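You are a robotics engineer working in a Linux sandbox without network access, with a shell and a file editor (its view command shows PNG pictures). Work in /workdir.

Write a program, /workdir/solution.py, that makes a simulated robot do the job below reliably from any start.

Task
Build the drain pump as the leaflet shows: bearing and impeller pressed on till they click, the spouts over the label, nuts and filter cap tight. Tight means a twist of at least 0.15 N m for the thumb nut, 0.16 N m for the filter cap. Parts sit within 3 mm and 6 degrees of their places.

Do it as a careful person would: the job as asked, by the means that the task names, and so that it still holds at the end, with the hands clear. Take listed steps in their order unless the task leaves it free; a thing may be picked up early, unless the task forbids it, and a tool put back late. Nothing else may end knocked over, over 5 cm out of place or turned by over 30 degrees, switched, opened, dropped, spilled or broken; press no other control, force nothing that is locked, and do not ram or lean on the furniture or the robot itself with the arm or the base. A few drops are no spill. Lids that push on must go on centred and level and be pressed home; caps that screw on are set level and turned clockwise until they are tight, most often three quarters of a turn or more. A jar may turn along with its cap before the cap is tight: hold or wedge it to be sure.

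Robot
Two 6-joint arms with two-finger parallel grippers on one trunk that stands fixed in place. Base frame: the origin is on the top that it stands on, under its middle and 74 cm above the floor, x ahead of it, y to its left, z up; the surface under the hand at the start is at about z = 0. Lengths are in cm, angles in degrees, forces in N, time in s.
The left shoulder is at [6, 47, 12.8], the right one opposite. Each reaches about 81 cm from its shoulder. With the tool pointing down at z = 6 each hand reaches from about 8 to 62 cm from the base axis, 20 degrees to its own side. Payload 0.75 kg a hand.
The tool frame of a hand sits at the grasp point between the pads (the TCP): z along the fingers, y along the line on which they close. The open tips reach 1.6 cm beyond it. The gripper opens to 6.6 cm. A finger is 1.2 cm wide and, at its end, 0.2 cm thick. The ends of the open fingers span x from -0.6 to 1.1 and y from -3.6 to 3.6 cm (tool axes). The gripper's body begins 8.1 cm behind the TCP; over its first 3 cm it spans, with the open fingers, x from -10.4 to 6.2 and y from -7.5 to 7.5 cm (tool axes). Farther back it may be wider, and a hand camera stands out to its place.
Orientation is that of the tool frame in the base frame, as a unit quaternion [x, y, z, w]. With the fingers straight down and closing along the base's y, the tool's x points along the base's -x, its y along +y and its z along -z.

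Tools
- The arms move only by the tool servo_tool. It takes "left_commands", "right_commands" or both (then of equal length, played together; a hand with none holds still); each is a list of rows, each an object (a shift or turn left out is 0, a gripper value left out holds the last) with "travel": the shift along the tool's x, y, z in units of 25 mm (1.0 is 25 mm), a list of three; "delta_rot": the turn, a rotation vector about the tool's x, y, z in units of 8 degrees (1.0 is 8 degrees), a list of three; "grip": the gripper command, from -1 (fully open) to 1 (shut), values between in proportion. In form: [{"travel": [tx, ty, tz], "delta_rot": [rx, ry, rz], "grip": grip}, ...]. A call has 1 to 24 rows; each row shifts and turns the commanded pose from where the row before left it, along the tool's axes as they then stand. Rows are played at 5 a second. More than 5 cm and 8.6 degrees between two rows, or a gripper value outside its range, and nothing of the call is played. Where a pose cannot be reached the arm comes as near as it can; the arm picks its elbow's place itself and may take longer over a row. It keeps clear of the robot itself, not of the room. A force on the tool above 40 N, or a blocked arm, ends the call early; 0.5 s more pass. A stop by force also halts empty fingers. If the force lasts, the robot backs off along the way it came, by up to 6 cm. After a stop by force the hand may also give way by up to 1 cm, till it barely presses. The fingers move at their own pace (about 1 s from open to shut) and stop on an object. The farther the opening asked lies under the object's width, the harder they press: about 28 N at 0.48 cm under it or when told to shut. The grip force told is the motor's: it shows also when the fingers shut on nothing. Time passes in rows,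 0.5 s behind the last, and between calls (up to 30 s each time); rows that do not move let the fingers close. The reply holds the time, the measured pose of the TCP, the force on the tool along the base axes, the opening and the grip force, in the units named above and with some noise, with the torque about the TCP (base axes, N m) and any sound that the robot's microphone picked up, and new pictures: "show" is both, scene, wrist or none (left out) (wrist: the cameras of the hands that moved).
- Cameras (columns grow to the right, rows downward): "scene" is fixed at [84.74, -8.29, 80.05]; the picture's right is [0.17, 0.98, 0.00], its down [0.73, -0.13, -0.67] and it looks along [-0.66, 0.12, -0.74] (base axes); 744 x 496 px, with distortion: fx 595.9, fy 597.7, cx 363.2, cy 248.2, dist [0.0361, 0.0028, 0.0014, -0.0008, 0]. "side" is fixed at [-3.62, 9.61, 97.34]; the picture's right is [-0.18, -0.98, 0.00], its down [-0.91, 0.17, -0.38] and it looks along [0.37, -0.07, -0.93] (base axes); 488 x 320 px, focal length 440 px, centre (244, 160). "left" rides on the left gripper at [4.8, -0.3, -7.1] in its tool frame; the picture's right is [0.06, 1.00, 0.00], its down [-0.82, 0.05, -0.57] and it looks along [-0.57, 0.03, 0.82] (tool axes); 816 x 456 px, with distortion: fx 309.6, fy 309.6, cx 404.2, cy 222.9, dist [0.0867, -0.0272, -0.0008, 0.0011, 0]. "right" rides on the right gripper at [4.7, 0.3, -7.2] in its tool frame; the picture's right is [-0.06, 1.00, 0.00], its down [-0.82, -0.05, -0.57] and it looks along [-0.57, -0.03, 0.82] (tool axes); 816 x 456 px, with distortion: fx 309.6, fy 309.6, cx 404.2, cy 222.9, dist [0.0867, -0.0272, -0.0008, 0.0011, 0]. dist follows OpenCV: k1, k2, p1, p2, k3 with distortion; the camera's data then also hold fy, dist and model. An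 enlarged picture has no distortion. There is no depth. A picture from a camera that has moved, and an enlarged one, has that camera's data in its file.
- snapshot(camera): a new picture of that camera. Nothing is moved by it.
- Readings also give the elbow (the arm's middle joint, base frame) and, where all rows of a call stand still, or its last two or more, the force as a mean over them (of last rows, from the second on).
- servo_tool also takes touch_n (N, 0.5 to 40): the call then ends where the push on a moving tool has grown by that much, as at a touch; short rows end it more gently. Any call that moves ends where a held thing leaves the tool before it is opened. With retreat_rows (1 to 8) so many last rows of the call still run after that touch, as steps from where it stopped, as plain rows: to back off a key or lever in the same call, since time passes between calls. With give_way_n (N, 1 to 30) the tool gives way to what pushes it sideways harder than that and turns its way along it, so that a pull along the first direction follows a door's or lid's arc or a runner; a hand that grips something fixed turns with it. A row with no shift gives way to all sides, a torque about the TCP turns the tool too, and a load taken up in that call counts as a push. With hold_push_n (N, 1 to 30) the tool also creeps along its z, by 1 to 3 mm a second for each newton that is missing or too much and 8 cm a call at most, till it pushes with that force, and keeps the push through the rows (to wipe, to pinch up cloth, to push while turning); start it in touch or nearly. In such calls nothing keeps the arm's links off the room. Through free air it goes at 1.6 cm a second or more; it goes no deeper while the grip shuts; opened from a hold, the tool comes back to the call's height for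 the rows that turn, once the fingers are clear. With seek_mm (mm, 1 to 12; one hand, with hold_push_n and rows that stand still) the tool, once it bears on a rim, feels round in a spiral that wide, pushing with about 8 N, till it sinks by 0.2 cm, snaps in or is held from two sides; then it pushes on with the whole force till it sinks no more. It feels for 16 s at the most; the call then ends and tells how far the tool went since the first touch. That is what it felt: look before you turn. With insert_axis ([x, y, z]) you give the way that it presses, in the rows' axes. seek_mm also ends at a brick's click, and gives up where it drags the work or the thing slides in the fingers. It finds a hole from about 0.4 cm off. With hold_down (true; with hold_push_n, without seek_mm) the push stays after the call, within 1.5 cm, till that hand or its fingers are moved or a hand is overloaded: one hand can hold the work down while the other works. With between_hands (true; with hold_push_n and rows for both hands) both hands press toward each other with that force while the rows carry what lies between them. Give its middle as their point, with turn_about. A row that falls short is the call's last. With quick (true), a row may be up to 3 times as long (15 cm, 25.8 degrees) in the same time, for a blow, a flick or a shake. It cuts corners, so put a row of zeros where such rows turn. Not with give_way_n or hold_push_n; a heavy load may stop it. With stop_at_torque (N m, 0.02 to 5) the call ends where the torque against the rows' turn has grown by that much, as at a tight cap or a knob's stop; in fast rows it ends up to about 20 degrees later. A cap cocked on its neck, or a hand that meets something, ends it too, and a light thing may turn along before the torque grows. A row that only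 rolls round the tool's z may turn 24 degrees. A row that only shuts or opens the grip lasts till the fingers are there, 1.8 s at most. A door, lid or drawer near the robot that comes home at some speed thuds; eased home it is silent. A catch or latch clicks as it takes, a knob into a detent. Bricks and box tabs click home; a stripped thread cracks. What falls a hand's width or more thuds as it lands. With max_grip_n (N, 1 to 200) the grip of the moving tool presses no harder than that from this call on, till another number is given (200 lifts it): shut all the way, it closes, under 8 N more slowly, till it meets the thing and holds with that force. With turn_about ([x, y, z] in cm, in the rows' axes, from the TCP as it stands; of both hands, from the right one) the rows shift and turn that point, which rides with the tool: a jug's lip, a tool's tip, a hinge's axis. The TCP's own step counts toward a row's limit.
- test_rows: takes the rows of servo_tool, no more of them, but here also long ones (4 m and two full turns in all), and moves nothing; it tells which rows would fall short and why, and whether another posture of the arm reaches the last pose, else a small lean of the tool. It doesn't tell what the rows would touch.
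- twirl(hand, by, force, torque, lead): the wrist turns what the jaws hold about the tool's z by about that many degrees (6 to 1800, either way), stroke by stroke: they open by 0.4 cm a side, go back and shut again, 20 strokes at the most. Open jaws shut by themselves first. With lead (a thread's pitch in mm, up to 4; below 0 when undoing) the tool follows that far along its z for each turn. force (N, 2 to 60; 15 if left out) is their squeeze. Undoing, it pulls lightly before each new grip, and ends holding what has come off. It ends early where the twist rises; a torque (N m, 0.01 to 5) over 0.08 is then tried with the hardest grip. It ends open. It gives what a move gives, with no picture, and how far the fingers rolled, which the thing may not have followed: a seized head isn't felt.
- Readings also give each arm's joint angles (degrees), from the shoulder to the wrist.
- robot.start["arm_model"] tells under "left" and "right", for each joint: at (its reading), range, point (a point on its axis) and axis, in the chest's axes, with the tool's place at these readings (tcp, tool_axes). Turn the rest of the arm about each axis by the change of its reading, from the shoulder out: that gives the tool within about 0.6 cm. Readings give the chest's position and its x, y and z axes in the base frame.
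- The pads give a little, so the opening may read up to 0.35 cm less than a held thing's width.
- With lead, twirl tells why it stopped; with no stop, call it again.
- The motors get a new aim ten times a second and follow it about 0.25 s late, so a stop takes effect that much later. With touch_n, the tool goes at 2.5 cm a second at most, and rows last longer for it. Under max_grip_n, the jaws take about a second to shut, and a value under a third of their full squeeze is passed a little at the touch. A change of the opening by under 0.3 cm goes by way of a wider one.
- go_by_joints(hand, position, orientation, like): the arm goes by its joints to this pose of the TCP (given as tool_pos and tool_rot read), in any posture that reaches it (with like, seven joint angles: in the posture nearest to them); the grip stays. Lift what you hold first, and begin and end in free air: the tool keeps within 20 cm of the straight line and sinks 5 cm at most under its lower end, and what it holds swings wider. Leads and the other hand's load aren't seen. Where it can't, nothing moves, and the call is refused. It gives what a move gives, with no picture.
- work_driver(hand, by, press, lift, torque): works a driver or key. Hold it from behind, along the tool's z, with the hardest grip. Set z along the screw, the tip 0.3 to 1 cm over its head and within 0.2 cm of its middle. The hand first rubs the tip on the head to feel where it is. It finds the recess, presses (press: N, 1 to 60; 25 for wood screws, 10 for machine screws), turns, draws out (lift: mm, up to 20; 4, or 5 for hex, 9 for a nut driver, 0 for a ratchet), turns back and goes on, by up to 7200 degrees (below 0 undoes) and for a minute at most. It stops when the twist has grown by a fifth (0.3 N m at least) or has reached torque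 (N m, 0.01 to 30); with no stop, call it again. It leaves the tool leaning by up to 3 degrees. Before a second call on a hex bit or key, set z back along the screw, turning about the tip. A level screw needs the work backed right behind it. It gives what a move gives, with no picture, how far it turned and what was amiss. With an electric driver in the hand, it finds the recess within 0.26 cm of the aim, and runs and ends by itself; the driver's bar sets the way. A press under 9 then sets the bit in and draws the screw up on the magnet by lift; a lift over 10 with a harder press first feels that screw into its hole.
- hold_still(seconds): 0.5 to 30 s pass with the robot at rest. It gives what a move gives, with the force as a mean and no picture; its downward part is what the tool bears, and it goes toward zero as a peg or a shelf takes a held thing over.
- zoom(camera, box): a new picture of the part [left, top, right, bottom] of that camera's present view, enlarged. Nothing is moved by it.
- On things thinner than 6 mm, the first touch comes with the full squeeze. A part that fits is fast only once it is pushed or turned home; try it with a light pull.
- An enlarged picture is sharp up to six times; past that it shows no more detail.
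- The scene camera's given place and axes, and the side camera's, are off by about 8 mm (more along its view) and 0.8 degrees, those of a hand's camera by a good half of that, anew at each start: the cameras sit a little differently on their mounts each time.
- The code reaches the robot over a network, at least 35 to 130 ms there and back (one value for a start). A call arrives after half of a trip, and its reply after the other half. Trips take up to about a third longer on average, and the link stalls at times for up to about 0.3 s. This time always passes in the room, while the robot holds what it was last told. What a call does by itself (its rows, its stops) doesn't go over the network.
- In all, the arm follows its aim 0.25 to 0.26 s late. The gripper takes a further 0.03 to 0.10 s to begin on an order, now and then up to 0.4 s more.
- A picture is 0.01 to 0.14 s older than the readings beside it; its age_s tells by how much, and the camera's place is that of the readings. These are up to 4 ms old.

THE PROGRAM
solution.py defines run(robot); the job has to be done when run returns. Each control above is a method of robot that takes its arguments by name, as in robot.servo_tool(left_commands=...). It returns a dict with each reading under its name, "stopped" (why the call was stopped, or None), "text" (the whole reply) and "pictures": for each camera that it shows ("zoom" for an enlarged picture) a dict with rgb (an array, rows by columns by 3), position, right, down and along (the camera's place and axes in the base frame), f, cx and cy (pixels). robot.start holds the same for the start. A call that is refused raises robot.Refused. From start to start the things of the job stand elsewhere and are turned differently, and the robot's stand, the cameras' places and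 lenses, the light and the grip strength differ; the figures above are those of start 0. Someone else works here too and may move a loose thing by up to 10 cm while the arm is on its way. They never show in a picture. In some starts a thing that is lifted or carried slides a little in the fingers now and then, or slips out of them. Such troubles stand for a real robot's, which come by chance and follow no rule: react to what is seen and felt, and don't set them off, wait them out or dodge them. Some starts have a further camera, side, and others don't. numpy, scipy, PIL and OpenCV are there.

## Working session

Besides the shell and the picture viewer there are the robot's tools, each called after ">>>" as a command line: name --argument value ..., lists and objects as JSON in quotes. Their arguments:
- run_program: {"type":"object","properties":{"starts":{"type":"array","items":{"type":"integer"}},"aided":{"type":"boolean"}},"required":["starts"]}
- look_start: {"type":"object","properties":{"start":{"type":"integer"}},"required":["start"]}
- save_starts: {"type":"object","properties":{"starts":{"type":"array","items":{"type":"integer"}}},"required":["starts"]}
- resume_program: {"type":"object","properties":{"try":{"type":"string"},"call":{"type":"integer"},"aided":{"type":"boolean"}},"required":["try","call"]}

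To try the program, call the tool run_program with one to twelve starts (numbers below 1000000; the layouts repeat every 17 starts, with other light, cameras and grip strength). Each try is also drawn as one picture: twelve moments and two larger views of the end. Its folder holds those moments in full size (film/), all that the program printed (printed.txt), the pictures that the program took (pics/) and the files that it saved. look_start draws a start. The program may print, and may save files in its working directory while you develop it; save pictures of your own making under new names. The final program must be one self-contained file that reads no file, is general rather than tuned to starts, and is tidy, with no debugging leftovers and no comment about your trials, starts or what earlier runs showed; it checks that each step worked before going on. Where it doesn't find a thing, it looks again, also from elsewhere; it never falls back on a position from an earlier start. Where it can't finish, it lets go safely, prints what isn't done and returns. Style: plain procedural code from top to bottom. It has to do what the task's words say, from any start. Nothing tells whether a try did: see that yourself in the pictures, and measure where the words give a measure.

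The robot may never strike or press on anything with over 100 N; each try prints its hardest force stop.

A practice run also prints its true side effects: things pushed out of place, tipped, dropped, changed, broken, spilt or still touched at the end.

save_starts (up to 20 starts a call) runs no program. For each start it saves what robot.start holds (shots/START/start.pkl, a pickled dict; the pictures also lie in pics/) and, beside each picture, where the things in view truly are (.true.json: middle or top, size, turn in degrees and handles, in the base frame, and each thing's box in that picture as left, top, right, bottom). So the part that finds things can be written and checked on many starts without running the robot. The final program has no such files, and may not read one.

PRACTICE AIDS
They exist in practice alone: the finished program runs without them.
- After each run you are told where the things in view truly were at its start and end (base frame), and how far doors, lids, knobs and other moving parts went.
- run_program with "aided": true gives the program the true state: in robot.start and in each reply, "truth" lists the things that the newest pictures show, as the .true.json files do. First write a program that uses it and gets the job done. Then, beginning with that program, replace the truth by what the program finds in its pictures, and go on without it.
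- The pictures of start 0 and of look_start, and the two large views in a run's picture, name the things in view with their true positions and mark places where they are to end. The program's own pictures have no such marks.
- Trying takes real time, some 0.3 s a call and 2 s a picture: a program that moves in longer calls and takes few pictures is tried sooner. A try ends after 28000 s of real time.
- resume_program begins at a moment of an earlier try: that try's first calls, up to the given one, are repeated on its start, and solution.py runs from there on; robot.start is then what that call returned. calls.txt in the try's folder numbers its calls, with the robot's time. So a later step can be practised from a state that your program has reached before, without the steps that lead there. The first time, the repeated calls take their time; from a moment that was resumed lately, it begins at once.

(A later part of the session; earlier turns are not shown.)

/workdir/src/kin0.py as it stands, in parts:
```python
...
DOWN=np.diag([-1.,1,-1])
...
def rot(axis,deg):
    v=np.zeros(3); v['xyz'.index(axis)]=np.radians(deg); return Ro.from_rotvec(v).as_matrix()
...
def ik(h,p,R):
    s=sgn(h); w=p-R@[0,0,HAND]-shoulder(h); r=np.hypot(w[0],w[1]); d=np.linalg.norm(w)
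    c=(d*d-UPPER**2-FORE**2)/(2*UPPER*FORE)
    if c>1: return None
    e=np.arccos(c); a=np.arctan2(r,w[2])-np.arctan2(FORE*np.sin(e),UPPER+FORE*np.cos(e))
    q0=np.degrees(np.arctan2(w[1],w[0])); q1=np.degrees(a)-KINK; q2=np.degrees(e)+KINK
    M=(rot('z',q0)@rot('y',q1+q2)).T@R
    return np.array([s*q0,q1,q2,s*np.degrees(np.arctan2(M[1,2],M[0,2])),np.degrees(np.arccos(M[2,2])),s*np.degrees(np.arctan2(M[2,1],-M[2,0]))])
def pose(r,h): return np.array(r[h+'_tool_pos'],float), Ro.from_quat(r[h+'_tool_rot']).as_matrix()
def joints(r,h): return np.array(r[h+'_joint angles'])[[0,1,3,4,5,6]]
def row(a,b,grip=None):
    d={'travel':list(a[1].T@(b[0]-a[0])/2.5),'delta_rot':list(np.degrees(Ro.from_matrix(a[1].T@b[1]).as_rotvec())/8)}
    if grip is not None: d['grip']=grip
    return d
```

>>> run_program --starts '[0,3]'

```text
start 0: the program ran to its end; ended at 404 s after 307 calls; force stops 0; side effects: none; picture: runs/003_start0/film.png
truly, at the start (base frame, cm): pump motor middle [27.2, 5.6, 5.6], turned 97.0 degrees; magnet rotor middle [27.6, 18.1, 4.0], turned -60.0 degrees; seal ring middle [34.3, 19.2, 2.0], turned -89.0 degrees; pump housing middle [40.6, -14.3, 4.7], turned -84.0 degrees; fluff filter middle [16.7, 34.2, 3.5], turned 163.0 degrees; brass bearing middle [34.7, 26.0, 1.5], turned 25.0 degrees; impeller middle [41.0, 19.5, 1.7], turned 29.0 degrees; thumb nut middle [22.3, -32.2, 1.7], turned 97.0 degrees; thumb nut middle [37.9, -3.2, 1.7], turned 132.0 degrees; thumb nut middle [16.9, -24.1, 1.7], turned 46.0 degrees; filter cap middle [24.1, -7.9, 2.9], turned -147.0 degrees; drain pump kit board middle [43.1, 0.8, 0.9], turned -89.0 degrees; leaflet middle [60.2, 1.1, 14.2], turned -89.0 degrees
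truly, at the end (base frame, cm): pump motor middle [27.2, 5.6, 5.6], turned 97.0 degrees; magnet rotor middle [27.6, 18.1, 4.0], turned -60.0 degrees; seal ring middle [34.3, 19.2, 2.0], turned -89.0 degrees; pump housing middle [40.6, -14.3, 4.7], turned -84.0 degrees; fluff filter middle [16.7, 34.2, 3.5], turned 163.0 degrees; brass bearing middle [34.7, 26.0, 1.5], turned 25.0 degrees; impeller middle [41.0, 19.5, 1.7], turned 29.0 degrees; thumb nut middle [22.3, -32.2, 1.7], turned 97.0 degrees; thumb nut middle [37.9, -3.2, 1.7], turned 132.0 degrees; thumb nut middle [16.9, -24.1, 1.7], turned 46.0 degrees; filter cap middle [24.1, -7.9, 2.9], turned -147.0 degrees; drain pump kit board middle [43.1, 0.8, 0.9], turned -89.0 degrees; leaflet middle [60.2, 1.1, 14.2], turned -89.0 degrees
time_s: 3.7
left_tool_pos: [25.97, 5.1, 13.69]
left_tool_rot: [0.003, 1.0, 0.004, -0.002]
left_force: [0.7, -0.8, 2.6]
left_wrist_torque: [0.07, 0.03, -0.09]
left_finger_gap: 6.61
left_gripper_force: 0.0
left_joint angles: [64.5, 22.5, 0.0, 76.4, 0.0, 81.8, 64.1]
left_elbow: [13.29, 31.71, 38.21]
right_tool_pos: [28.04, -23.84, 23.32]
right_tool_rot: [-0.002, 1.0, -0.009, -0.009]
right_force: [3.9, 6.0, 3.4]
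right_wrist_torque: [-0.1, 0.01, -0.12]
right_finger_gap: 6.61
right_gripper_force: 0.1
right_joint angles: [46.4, -6.6, 0.0, 96.6, 0.0, 91.5, 46.2]
right_elbow: [7.7, -45.2, 43.28]
chest position: [-0.01, 0.01, 12.79]
chest axes: [[1.0, 0.0, 0.0], [0.0, 1.0, 0.0], [0.0, 0.0, 1.0]] 0.9728481769561768
252.2834084033966
 2.3325836658477783
246.6753535270691
right hand would fall short: row 1 (row 1: the arm is stretched; short by 20.9 cm and 0.0 degrees; no clear posture reaches the last pose from here)
{'stopped': None, 'text': 'every row is in reach', 'every row is in reach': '', 'pictures': {}}

start 3: the program ran to its end; ended at 387 s after 307 calls; force stops 0; side effects: none; picture: runs/003_start3/film.png
truly, at the start (base frame, cm): pump motor middle [36.7, -6.2, 5.6], turned 154.0 degrees; magnet rotor middle [23.2, -10.2, 4.0], turned 135.0 degrees; seal ring middle [33.0, 13.7, 2.0], turned -92.0 degrees; pump housing middle [35.4, -25.4, 4.7], turned -92.0 degrees; fluff filter middle [22.7, 0.5, 3.5], turned 41.0 degrees; brass bearing middle [43.2, 15.2, 1.5], turned 152.0 degrees; impeller middle [40.2, 27.2, 1.7], turned -110.0 degrees; thumb nut middle [34.1, 6.6, 1.7], turned -89.0 degrees; thumb nut middle [14.9, -33.1, 1.7], turned -125.0 degrees; thumb nut middle [31.8, -37.1, 1.7], turned 100.0 degrees; filter cap middle [38.6, -36.7, 2.9], turned 7.0 degrees; drain pump kit board middle [40.8, -5.1, 0.9], turned -92.0 degrees; leaflet middle [57.8, -5.8, 14.2], turned -92.0 degrees
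truly, at the end (base frame, cm): pump motor middle [36.7, -6.2, 5.6], turned 154.0 degrees; magnet rotor middle [23.2, -10.2, 4.0], turned 135.0 degrees; seal ring middle [33.0, 13.7, 2.0], turned -92.0 degrees; pump housing middle [35.4, -25.4, 4.7], turned -92.0 degrees; fluff filter middle [22.7, 0.5, 3.5], turned 41.0 degrees; brass bearing middle [43.2, 15.2, 1.5], turned 152.0 degrees; impeller middle [40.2, 27.2, 1.7], turned -110.0 degrees; thumb nut middle [34.1, 6.6, 1.7], turned -89.0 degrees; thumb nut middle [14.9, -33.1, 1.7], turned -125.0 degrees; thumb nut middle [31.8, -37.1, 1.7], turned 100.0 degrees; filter cap middle [38.6, -36.7, 2.9], turned 7.0 degrees; drain pump kit board middle [40.8, -5.1, 0.9], turned -92.0 degrees; leaflet middle [57.8, -5.8, 14.2], turned -92.0 degrees
time_s: 2.4
left_tool_pos: [26.06, 5.02, 12.44]
left_tool_rot: [0.001, 1.0, 0.016, -0.009]
left_force: [5.8, -11.5, 0.6]
left_wrist_torque: [0.02, 0.09, -0.06]
left_finger_gap: 6.6
left_gripper_force: 0.0
left_joint angles: [64.4, 24.3, 0.0, 75.9, 0.1, 82.0, 64.2]
left_elbow: [13.69, 30.99, 37.71]
right_tool_pos: [28.17, -23.91, 23.29]
right_tool_rot: [-0.003, 1.0, -0.009, -0.009]
right_force: [4.7, 5.8, 3.7]
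right_wrist_torque: [-0.09, 0.07, 0.04]
right_finger_gap: 6.6
right_gripper_force: 0.0
right_joint angles: [46.1, -6.5, 0.0, 96.6, 0.1, 91.4, 45.8]
right_elbow: [7.68, -45.21, 43.32]
chest position: [-0.01, 0.01, 12.81]
chest axes: [[1.0, 0.0, 0.0], [0.0, 1.0, 0.0], [0.0, 0.0, 1.0]] 1.4505724906921387
243.67929029464722
 2.0046849250793457
236.68683886528015
right hand would fall short: row 1 (row 1: the arm is stretched; short by 20.8 cm and 0.0 degrees; no clear posture reaches the last pose from here)
{'stopped': None, 'text': 'every row is in reach', 'every row is in reach': '', 'pictures': {}}
```

```bash
cd /workdir; ls runs/003_start0; python3 -c "import matplotlib; print(matplotlib.__version__)"; python3 -c "import cv2,scipy,numpy; print(cv2.__version__,scipy.__version__,numpy.__version__)"; python3 -c "
exec(open('src/kin0.py').read())
np.set_printoptions(precision=2,suppress=True,linewidth=200)
for s in [0,3]:
  L=pickle.load(open(f'runs/003_start{s}/log.pkl','rb'))
  for h in ['left','right']:
    q0=[q for hh,j,q,r in L if hh==h][0]
    print(s,h,q0)
    for hh,j,q,r in L:
      if hh==h and j==-1: print('  init',joints(r,h)-q0)
    for J in range(6):
      E=[(q-q0,joints(r,h)-q0,ik(h,*pose(r,h))-q0) for hh,j,q,r in L if hh==h and j==J]
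      if J==0: print('cmd',np.array([e[0][J] for e in E]))
      print('j%d '%J,np.array([(e[1][J]+e[2][J])/2 for e in E]))
    print('end',E[-1][1])
"
```

```text
calls.txt
film
film.png
log.pkl
pics
printed.txt
solution.py
4.12.0 1.16.1 2.3.5
0 left [64.54 22.18 76.19 -0.   81.64 64.54]
  init [-0.04  0.32  0.21  0.    0.16 -0.44]
  init [-0.04  0.32  0.21  0.    0.06 -0.34]
cmd [ 0.2  0.4  0.6  0.8  1.   1.3  1.6  1.4  1.2  1.   0.8  0.6  0.4  0.2  0.  -0.3 -0.6 -1.  -1.4 -1.2 -1.  -0.7 -0.4  0.   0. ]
j0  [-0.03  0.04  0.26  0.48  0.78  0.95  1.34  1.36  1.37  1.36  1.16  0.94  0.77  0.62  0.4  -0.   -0.12 -0.64 -1.12 -1.12 -1.12 -1.05 -0.75 -0.39 -0.33]
j1  [0.74 0.85 0.89 1.03 1.43 1.55 2.02 2.03 2.07 2.13 2.02 2.01 2.01 1.93 1.89 1.63 1.32 0.75 0.57 0.53 0.52 0.52 0.53 0.52 0.51]
j2  [ 0.55  0.66  1.26  1.21  1.18  1.49  1.82  1.84  1.79  1.59  1.6   1.48  1.36  1.12  1.03  0.49  0.28 -0.35 -0.39 -0.51 -0.49 -0.41 -0.05  0.58  0.61]
j3  [ 0.14  0.14  0.11  0.6   0.6   1.39  1.39  1.39  1.41  1.21  1.03  0.88  0.52  0.52 -0.14 -0.14 -0.42 -0.75 -1.03 -1.03 -1.03 -0.62 -0.62 -0.3  -0.29]
j4  [-0.11  0.17  0.34  0.66  0.59  0.86  1.62  1.25  1.25  0.91  0.85  0.49  0.49  0.07  0.07 -0.14 -0.35 -0.47 -1.67 -1.47 -1.03 -0.86 -0.88 -0.22 -0.22]
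j5  [-0.01 -0.01  0.41  0.52  0.58  0.58  1.39  1.4   1.12  1.15  1.15  1.02  1.02  0.23  0.23  0.25 -0.62 -0.6  -0.71 -0.7  -0.7  -0.71 -0.7  -0.54 -0.49]
end [-0.04  0.92  0.61  0.    0.06 -0.54]
0 right [ 46.27  -6.11 110.18   0.    75.93  46.27]
  init [-0.07  0.31 -0.08  0.1   0.47 -0.37]
  init [-0.07  0.31  0.02  0.1   0.27 -0.37]
cmd [ 0.2  0.4  0.6  0.8  1.   1.3  1.6  1.4  1.2  1.   0.8  0.6  0.4  0.2  0.  -0.3 -0.6 -1.  -1.4 -1.2 -1.  -0.7 -0.4  0.   0. ]
j0  [-0.04 -0.08  0.33  0.5   0.81  1.13  1.25  1.26  1.22  1.21  1.14  0.95  0.86  0.56  0.34 -0.08 -0.26 -0.63 -1.16 -1.17 -1.17 -1.18 -0.77 -0.46 -0.39]
j1  [ 0.43  0.51  0.84  0.83  1.37  1.43  1.73  1.88  1.87  1.89  1.83  1.83  1.82  1.29  1.18  1.    0.39  0.1  -0.18 -0.26 -0.29 -0.27 -0.29  0.27  0.29]
j2  [ 0.53  0.71  0.84  0.9   1.22  1.32  1.69  1.72  1.71  1.69  1.65  1.67  1.38  0.98  0.97  0.75  0.47 -0.05 -0.37 -0.4  -0.41 -0.4  -0.36 -0.04  0.09]
j3  [ 0.01  0.19  0.19  0.69  0.88  1.38  1.34  1.34  1.38  0.88  0.88  0.88  0.38  0.38  0.38 -0.22 -0.67 -0.67 -1.13 -1.13 -1.13 -0.62 -0.62 -0.22 -0.22]
j4  [ 0.02  0.51  0.51  0.5   0.63  1.07  1.13  1.35  1.36  1.36  0.62  0.62  0.62  0.62 -0.11 -0.11 -0.81 -0.81 -1.57 -1.46 -1.46 -0.79 -0.57 -0.35 -0.37]
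j5  [-0.11  0.21  0.49  0.49  0.55  1.03  1.03  1.19  1.2   1.2   0.95  0.9   0.8   0.8   0.45 -0.04 -0.3  -0.56 -1.03 -1.06 -1.06 -1.06 -0.94 -0.04 -0.04]
end [ 0.03  0.51  0.62 -0.1  -0.13 -0.07]
3 left [64.54 22.18 76.19 -0.   81.64 64.54]
  init [-0.14  2.12 -0.29  0.1   0.36 -0.34]
  init [-0.14  2.02 -0.09  0.1   0.26 -0.24]
cmd [ 0.2  0.4  0.6  0.8  1.   1.3  1.6  1.4  1.2  1.   0.8  0.6  0.4  0.2  0.  -0.3 -0.6 -1.  -1.4 -1.2 -1.  -0.7 -0.4  0.   0. ]
j0  [-0.06 -0.03  0.23  0.36  0.69  0.89  1.27  1.27  1.26  1.25  0.97  0.79  0.66  0.38  0.25 -0.14 -0.44 -0.94 -1.25 -1.26 -1.24 -1.04 -0.72 -0.21 -0.15]
j1  [1.29 1.31 1.32 1.32 1.31 1.61 2.05 2.12 2.08 2.1  2.08 2.13 2.04 2.01 1.81 1.74 1.11 1.02 0.43 0.33 0.35 0.35 0.35 0.42 0.48]
j2  [ 0.52  0.75  0.85  0.92  1.19  1.51  1.89  1.94  1.9   1.9   1.61  1.39  1.15  1.04  1.    0.62  0.13 -0.12 -0.46 -0.46 -0.4  -0.42  0.02  0.4   0.5 ]
j3  [ 0.03  0.09  0.6   0.6   0.93  0.98  1.34  1.44  1.41  1.31  1.16  0.57  0.57  0.57 -0.06 -0.06 -0.62 -0.62 -1.21 -1.21 -0.93 -0.93 -0.52 -0.22 -0.22]
j4  [-0.01  0.33  0.32  0.81  0.87  0.87  1.61  1.61  1.48  0.75  0.74  0.74  0.64  0.65 -0.06 -0.06 -0.85 -0.7  -1.4  -1.37 -1.15 -1.04 -0.39 -0.06 -0.06]
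j5  [ 0.04  0.04  0.36  0.61  0.61  0.61  1.61  1.61  1.48  1.49  1.43  0.81  0.7   0.6   0.57 -0.34 -0.35 -0.72 -1.04 -1.04 -1.04 -1.01 -0.71 -0.47 -0.48]
end [-0.04  0.82  0.71 -0.1  -0.14 -0.54]
3 right [ 46.27  -6.11 110.18   0.    75.93  46.27]
  init [ 0.03  0.31 -0.18  0.1   0.37 -0.37]
  init [ 0.03  0.31  0.12  0.1   0.27 -0.37]
cmd [ 0.2  0.4  0.6  0.8  1.   1.3  1.6  1.4  1.2  1.   0.8  0.6  0.4  0.2  0.  -0.3 -0.6 -1.  -1.4 -1.2 -1.  -0.7 -0.4  0.   0. ]
j0  [ 0.01  0.23  0.25  0.4   0.53  0.94  1.18  1.15  1.16  1.04  0.89  0.76  0.51  0.22  0.04 -0.04 -0.46 -0.91 -0.95 -0.95 -0.98 -0.97 -0.69 -0.47 -0.41]
j1  [ 0.52  0.82  0.89  0.91  1.39  1.46  1.91  1.98  1.98  1.98  1.82  1.79  1.61  1.29  1.2   0.84  0.53 -0.05 -0.19 -0.28 -0.29 -0.29 -0.31  0.1   0.15]
j2  [ 0.61  0.74  0.78  0.91  1.26  1.32  1.85  1.86  1.81  1.78  1.75  1.63  1.43  0.94  0.92  0.52  0.33  0.04 -0.49 -0.51 -0.49 -0.34 -0.24  0.05  0.15]
j3  [ 0.01 -0.03  0.38  0.43  0.88  1.25  1.25  1.29  1.29  1.2   0.66  0.66  0.66  0.6   0.06  0.06 -0.44 -0.44 -1.22 -1.22 -1.22 -0.81 -0.4   0.1   0.1 ]
j4  [-0.1   0.06  0.48  0.47  0.73  1.08  1.48  1.48  1.44  0.92  0.93  0.93  0.56  0.56 -0.28 -0.29 -0.28 -0.84 -1.45 -1.15 -1.15 -0.83 -0.47  0.16  0.19]
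j5  [-0.1   0.4   0.46  0.46  0.89  0.89  1.26  1.25  1.51  1.23  1.13  0.84  0.53  0.55  0.37  0.38 -0.25 -0.76 -0.76 -0.92 -0.92 -0.96 -0.93 -0.06 -0.05]
end [-0.07  0.61  0.52  0.1  -0.13 -0.07]Traceback (most recent call last):
  File "<string>", line 1, in <module>
    import matplotlib; print(matplotlib.__version__)
    ^^^^^^^^^^^^^^^^^
ModuleNotFoundError: No module named 'matplotlib'
```

```bash
cd /workdir; cat > src/mot0.py <<'EOF'
S={}
def upd(r):
    for k,v in r.items(): S[k]=v
    return r
def goto(robot,h,p,R,step=3.5,astep=8,grip=None,**kw):
    a=pose(S,h); p=np.array(p,float)
    rv=Ro.from_matrix(a[1].T@R).as_rotvec()
    n=int(max(1,np.ceil(np.linalg.norm(p-a[0])/step),np.ceil(np.degrees(np.linalg.norm(rv))/astep)))
    P=[(a[0]+(p-a[0])*i/n,a[1]@Ro.from_rotvec(rv*i/n).as_matrix()) for i in range(n+1)]
    rows=[row(P[i],P[i+1],grip) for i in range(n)]
    for i in range(0,n,24):
        r=upd(robot.servo_tool(**{h+'_commands':rows[i:i+24]},**kw))
        if r['stopped']: print('STOP',r['stopped']); break
    return r
CAM={}
def camrel(r):
    for h in ['left','right']:
        c=r['pictures'][h]; p,R=pose(r,h)
        CAM[h]=(R.T@(c['position']-p),R.T@np.c_[c['right'],c['down'],c['along']],c['f'],c['cx'],c['cy'])
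def zoom_at(robot,h,X,size):
    p,R=pose(S,h); t,C,f,cx,cy=CAM[h]
    v=(R@C).T@(np.array(X)-p-R@t); u=cx+f*v[0]/v[2]; w=cy+f*v[1]/v[2]; s=f*size/2/v[2]
    b=[max(0,u-s),max(0,w-s),min(816,u+s),min(456,w+s)]
    return robot.zoom(camera=h,box=[int(round(x)) for x in b])
def view_pose(h,X,dist,yaw,lean,ang=22):
    R=rot('z',yaw)@rot('y',-lean)@DOWN
    d=R@np.array([-np.sin(np.radians(ang)),0,np.cos(np.radians(ang))])
    return np.array(X)-dist*d-R@CAM[h][0],R
EOF
cat > exp/look1.py <<'EOF'
def run(robot):
    upd(robot.start); camrel(robot.start)
    T={t['name']:t for t in robot.start['truth']}
    log=[]
    def look(h,name,dist,yaw,lean,size):
        X=T[name]['centre']; p,R=view_pose(h,X,dist,yaw,lean)
        if ik(h,p,R) is None: print('unreach',name,yaw,lean); return
        cur=pose(S,h)[0]
        if np.linalg.norm(cur[:2]-p[:2])>6 and min(p[2],cur[2])<13:
            goto(robot,h,[cur[0],cur[1],max(cur[2],14)],pose(S,h)[1]); goto(robot,h,[p[0],p[1],max(p[2],14)],R)
        goto(robot,h,p,R)
        z=zoom_at(robot,h,X,size); log.append((name,h,{k:v for k,v in S.items() if k!='pictures'},z)); print(name,yaw,lean,p.round(1),z['text'])
    upd(robot.go_by_joints(hand='right',position=[24,-32,24.],orientation=[0,1,0,0]))
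    for n,s in [('brass bearing',6),('impeller',6),('seal ring',9),('fluff filter',8)]:
        look('left',n,15,-60,-15,s); look('left',n,16,-60,30,s)
    for yaw,lean in [(-60,-15),(-60,20),(-20,25),(-100,30),(-60,50)]:
        look('left','pump motor',20 if lean<40 else 24,yaw,lean,15)
    goto(robot,'left',[24,32,24],DOWN)
    for yaw,lean in [(60,-15),(60,25),(100,35),(20,25)]:
        look('right','pump motor',22,yaw,lean,15)
    for n,s in [('magnet rotor',9),('thumb nut',5),('filter cap',9)]:
        look('right',n,17,60,-15,s); look('right',n,19,60,30,s)
    for yaw,lean in [(30,-18),(30,25),(-20,35),(80,40)]:
        look('right','pump housing',21,yaw,lean,15)
    pickle.dump(log,open('log.pkl','wb'))
EOF
cat src/kin0.py src/mot0.py exp/look1.py > solution.py
```

```text
(no output)
```

>>> run_program --starts '[7,24]' --aided true

```text
start 7: the program ran to its end; ended at 89 s after 86 calls; force stops 0; side effects: none; picture: runs/004_start7/film.png
truly, at the start (base frame, cm): pump motor middle [23.8, -3.5, 5.6], turned -166.0 degrees; magnet rotor middle [24.9, -22.1, 4.0], turned -50.0 degrees; seal ring middle [34.1, 14.8, 2.0], turned -91.0 degrees; pump housing middle [37.4, -24.3, 4.7], turned -91.0 degrees; fluff filter middle [29.3, 30.8, 3.5], turned 5.0 degrees; brass bearing middle [25.8, 23.4, 1.5], turned 54.0 degrees; impeller middle [18.1, 24.1, 1.7], turned 129.0 degrees; thumb nut middle [26.8, -42.6, 1.7], turned -94.0 degrees; thumb nut middle [40.6, 3.8, 1.7], turned -9.0 degrees; thumb nut middle [36.1, -15.0, 1.7], turned -113.0 degrees; filter cap middle [18.1, -35.8, 2.9], turned 109.0 degrees; drain pump kit board middle [42.3, -3.8, 0.9], turned -91.0 degrees; leaflet middle [59.4, -4.1, 14.2], turned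 -91.0 degrees
truly, at the end (base frame, cm): pump motor middle [23.8, -3.5, 5.6], turned -166.0 degrees; magnet rotor middle [24.9, -22.1, 4.0], turned -50.0 degrees; seal ring middle [34.1, 14.8, 2.0], turned -91.0 degrees; pump housing middle [37.4, -24.3, 4.7], turned -91.0 degrees; fluff filter middle [29.3, 30.8, 3.5], turned 5.0 degrees; brass bearing middle [25.8, 23.4, 1.5], turned 54.0 degrees; impeller middle [18.1, 24.1, 1.7], turned 129.0 degrees; thumb nut middle [26.8, -42.6, 1.7], turned -94.0 degrees; thumb nut middle [40.6, 3.8, 1.7], turned -9.0 degrees; thumb nut middle [36.1, -15.0, 1.7], turned -113.0 degrees; filter cap middle [18.1, -35.8, 2.9], turned 109.0 degrees; drain pump kit board middle [42.3, -3.8, 0.9], turned -91.0 degrees; leaflet middle [59.4, -4.1, 14.2], turned -91.0 degrees
brass bearing -60 -15 [26.4 22.8  8.3] 3.73 times; it has an f, cx and cy of its own
brass bearing -60 30 [23.5 27.8  7.5] 3.88 times; it has an f, cx and cy of its own
impeller -60 -15 [18.7 23.5  8.5] 3.78 times; it has an f, cx and cy of its own
impeller -60 30 [15.8 28.5  7.7] 3.94 times; it has an f, cx and cy of its own
seal ring -60 -15 [34.7 14.2  8.8] 2.48 times; it has an f, cx and cy of its own
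seal ring -60 30 [31.8 19.2  8. ] 2.63 times; it has an f, cx and cy of its own
fluff filter -60 -15 [29.9 30.2 10.3] 2.75 times; it has an f, cx and cy of its own
fluff filter -60 30 [27.  35.2  9.5] 2.91 times; it has an f, cx and cy of its own
unreach pump motor -60 -15
pump motor -60 20 [20.7  2.3 15.4] 1.92 times; it has an f, cx and cy of its own
pump motor -20 25 [16.9 -0.8 14.8] 1.97 times; it has an f, cx and cy of its own
pump motor -100 30 [25.4  4.5 14.1] 1.92 times; it has an f, cx and cy of its own
pump motor -60 50 [16.8  9.1 12. ] 2.33 times; it has an f, cx and cy of its own
pump motor 60 -15 [24.1 -3.6 19.3] 2.09 times; it has an f, cx and cy of its own
pump motor 60 25 [ 19.7 -11.3  16.2] 2.11 times; it has an f, cx and cy of its own
pump motor 100 35 [ 26.  -13.8  14.5] 2.17 times; it has an f, cx and cy of its own
pump motor 20 25 [15.7 -6.8 16.2] 2.11 times; it has an f, cx and cy of its own
magnet rotor 60 -15 [ 25.5 -21.7  12.8] 2.76 times; it has an f, cx and cy of its own
magnet rotor 60 30 [ 21.6 -28.6  11.9] 3.06 times; it has an f, cx and cy of its own
thumb nut 60 -15 [ 36.7 -14.6  10.5] 5.07 times; it has an f, cx and cy of its own
thumb nut 60 30 [ 32.8 -21.5   9.6] 5.50 times; it has an f, cx and cy of its own
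filter cap 60 -15 [ 18.7 -35.4  11.7] 2.83 times; it has an f, cx and cy of its own
filter cap 60 30 [ 14.8 -42.3  10.8] 3.27 times; it has an f, cx and cy of its own
pump housing 30 -18 [ 38.3 -24.2  17.4] 1.98 times; it has an f, cx and cy of its own
pump housing 30 25 [ 30.6 -28.6  14.6] 2.02 times; it has an f, cx and cy of its own
pump housing -20 35 [ 28.2 -21.3  13. ] 2.04 times; it has an f, cx and cy of its own
pump housing 80 40 [ 36.  -34.5  12.2] 2.04 times; it has an f, cx and cy of its own

start 24: the program ran to its end; ended at 90 s after 86 calls; force stops 0; side effects: none; picture: runs/004_start24/film.png
truly, at the start (base frame, cm): pump motor middle [23.8, -3.5, 5.6], turned -166.0 degrees; magnet rotor middle [24.9, -22.1, 4.0], turned -50.0 degrees; seal ring middle [34.0, 14.8, 2.0], turned -91.0 degrees; pump housing middle [37.5, -24.3, 4.7], turned -91.0 degrees; fluff filter middle [29.3, 30.8, 3.5], turned 5.0 degrees; brass bearing middle [25.8, 23.4, 1.5], turned 54.0 degrees; impeller middle [18.1, 24.1, 1.7], turned 129.0 degrees; thumb nut middle [26.8, -42.6, 1.7], turned -94.0 degrees; thumb nut middle [40.6, 3.8, 1.7], turned -9.0 degrees; thumb nut middle [36.2, -15.0, 1.7], turned -113.0 degrees; filter cap middle [18.1, -35.8, 2.9], turned 109.0 degrees; drain pump kit board middle [42.3, -3.8, 0.9], turned -91.0 degrees; leaflet middle [59.4, -4.0, 14.2], turned -91.0 degrees
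truly, at the end (base frame, cm): pump motor middle [23.8, -3.5, 5.6], turned -166.0 degrees; magnet rotor middle [24.9, -22.1, 4.0], turned -50.0 degrees; seal ring middle [34.0, 14.8, 2.0], turned -91.0 degrees; pump housing middle [37.2, -24.4, 4.7], turned -89.0 degrees; fluff filter middle [29.3, 30.8, 3.5], turned 5.0 degrees; brass bearing middle [25.8, 23.4, 1.5], turned 54.0 degrees; impeller middle [18.1, 24.1, 1.7], turned 129.0 degrees; thumb nut middle [26.8, -42.6, 1.7], turned -94.0 degrees; thumb nut middle [40.6, 3.8, 1.7], turned -9.0 degrees; thumb nut middle [36.2, -15.0, 1.7], turned -113.0 degrees; filter cap middle [18.1, -35.8, 2.9], turned 109.0 degrees; drain pump kit board middle [42.3, -3.8, 0.9], turned -91.0 degrees; leaflet middle [59.4, -4.0, 14.2], turned -91.0 degrees
brass bearing -60 -15 [26.6 22.6  8.3] 3.66 times; it has an f, cx and cy of its own
brass bearing -60 30 [23.7 27.8  7.7] 3.89 times; it has an f, cx and cy of its own
impeller -60 -15 [18.9 23.3  8.5] 3.72 times; it has an f, cx and cy of its own
impeller -60 30 [16.  28.5  7.9] 3.88 times; it has an f, cx and cy of its own
seal ring -60 -15 [34.8 14.   8.8] 2.48 times; it has an f, cx and cy of its own
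seal ring -60 30 [31.9 19.2  8.2] 2.61 times; it has an f, cx and cy of its own
fluff filter -60 -15 [30.1 30.  10.3] 2.79 times; it has an f, cx and cy of its own
fluff filter -60 30 [27.2 35.2  9.7] 2.93 times; it has an f, cx and cy of its own
unreach pump motor -60 -15
pump motor -60 20 [20.9  2.2 15.5] 1.92 times; it has an f, cx and cy of its own
pump motor -20 25 [17.1 -0.7 14.9] 1.95 times; it has an f, cx and cy of its own
pump motor -100 30 [25.5  4.3 14.2] 1.92 times; it has an f, cx and cy of its own
pump motor -60 50 [17.   9.  12.2] 2.33 times; it has an f, cx and cy of its own
pump motor 60 -15 [24.  -3.5 19.3] 2.14 times; it has an f, cx and cy of its own
pump motor 60 25 [ 19.6 -11.2  16.2] 2.12 times; it has an f, cx and cy of its own
pump motor 100 35 [ 25.8 -13.8  14.5] 2.14 times; it has an f, cx and cy of its own
pump motor 20 25 [15.6 -6.7 16.2] 2.10 times; it has an f, cx and cy of its own
magnet rotor 60 -15 [ 25.4 -21.6  12.8] 2.79 times; it has an f, cx and cy of its own
magnet rotor 60 30 [ 21.4 -28.5  11.9] 3.08 times; it has an f, cx and cy of its own
thumb nut 60 -15 [ 36.7 -14.5  10.5] 5.02 times; it has an f, cx and cy of its own
thumb nut 60 30 [ 32.7 -21.4   9.6] 5.50 times; it has an f, cx and cy of its own
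filter cap 60 -15 [ 18.6 -35.3  11.7] 2.79 times; it has an f, cx and cy of its own
filter cap 60 30 [ 14.6 -42.2  10.8] 3.25 times; it has an f, cx and cy of its own
pump housing 30 -18 [ 38.4 -24.1  17.4] 2.02 times; it has an f, cx and cy of its own
pump housing 30 25 [ 30.6 -28.5  14.6] 2.01 times; it has an f, cx and cy of its own
pump housing -20 35 [ 28.4 -21.2  13.1] 2.02 times; it has an f, cx and cy of its own
pump housing 80 40 [ 35.9 -34.5  12.2] 2.05 times; it has an f, cx and cy of its own
```

```bash
cd /workdir; cat > mont.py <<'EOF'
import sys,os
import numpy as np
from PIL import Image, ImageDraw
# usage: [G=gamma] mont.py out cols scale rot files...
out,cols,sc,rot=sys.argv[1],int(sys.argv[2]),float(sys.argv[3]),int(sys.argv[4]); fs=sys.argv[5:]
g=float(os.environ.get('G',0.65))
ims=[Image.open(f).convert('RGB').rotate(rot) for f in fs]
ims=[i.resize((int(i.width*sc),int(i.height*sc)),Image.LANCZOS) for i in ims]
ims=[Image.fromarray((255*(np.array(i)/255.)**g).astype('uint8')) for i in ims]
w=max(i.width for i in ims);h=max(i.height for i in ims)
M=Image.new('RGB',(w*cols,h*((len(ims)+cols-1)//cols)))
for k,(i,f) in enumerate(zip(ims,fs)):
    ImageDraw.Draw(i).text((2,2),f.split('/')[-1],fill=(255,255,0)); M.paste(i,(w*(k%cols),h*(k//cols)))
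M.save(out)
EOF
F=($(ls runs/004_start7/pics/*zoom.png)); python3 mont.py pics/m.png 2 1 180 ${F[@]:8:8};  python3 mont.py pics/m2.png 3 0.6 180 ${F[@]:0:8} ${F[@]:16:10}
```

```text
(no output)
```

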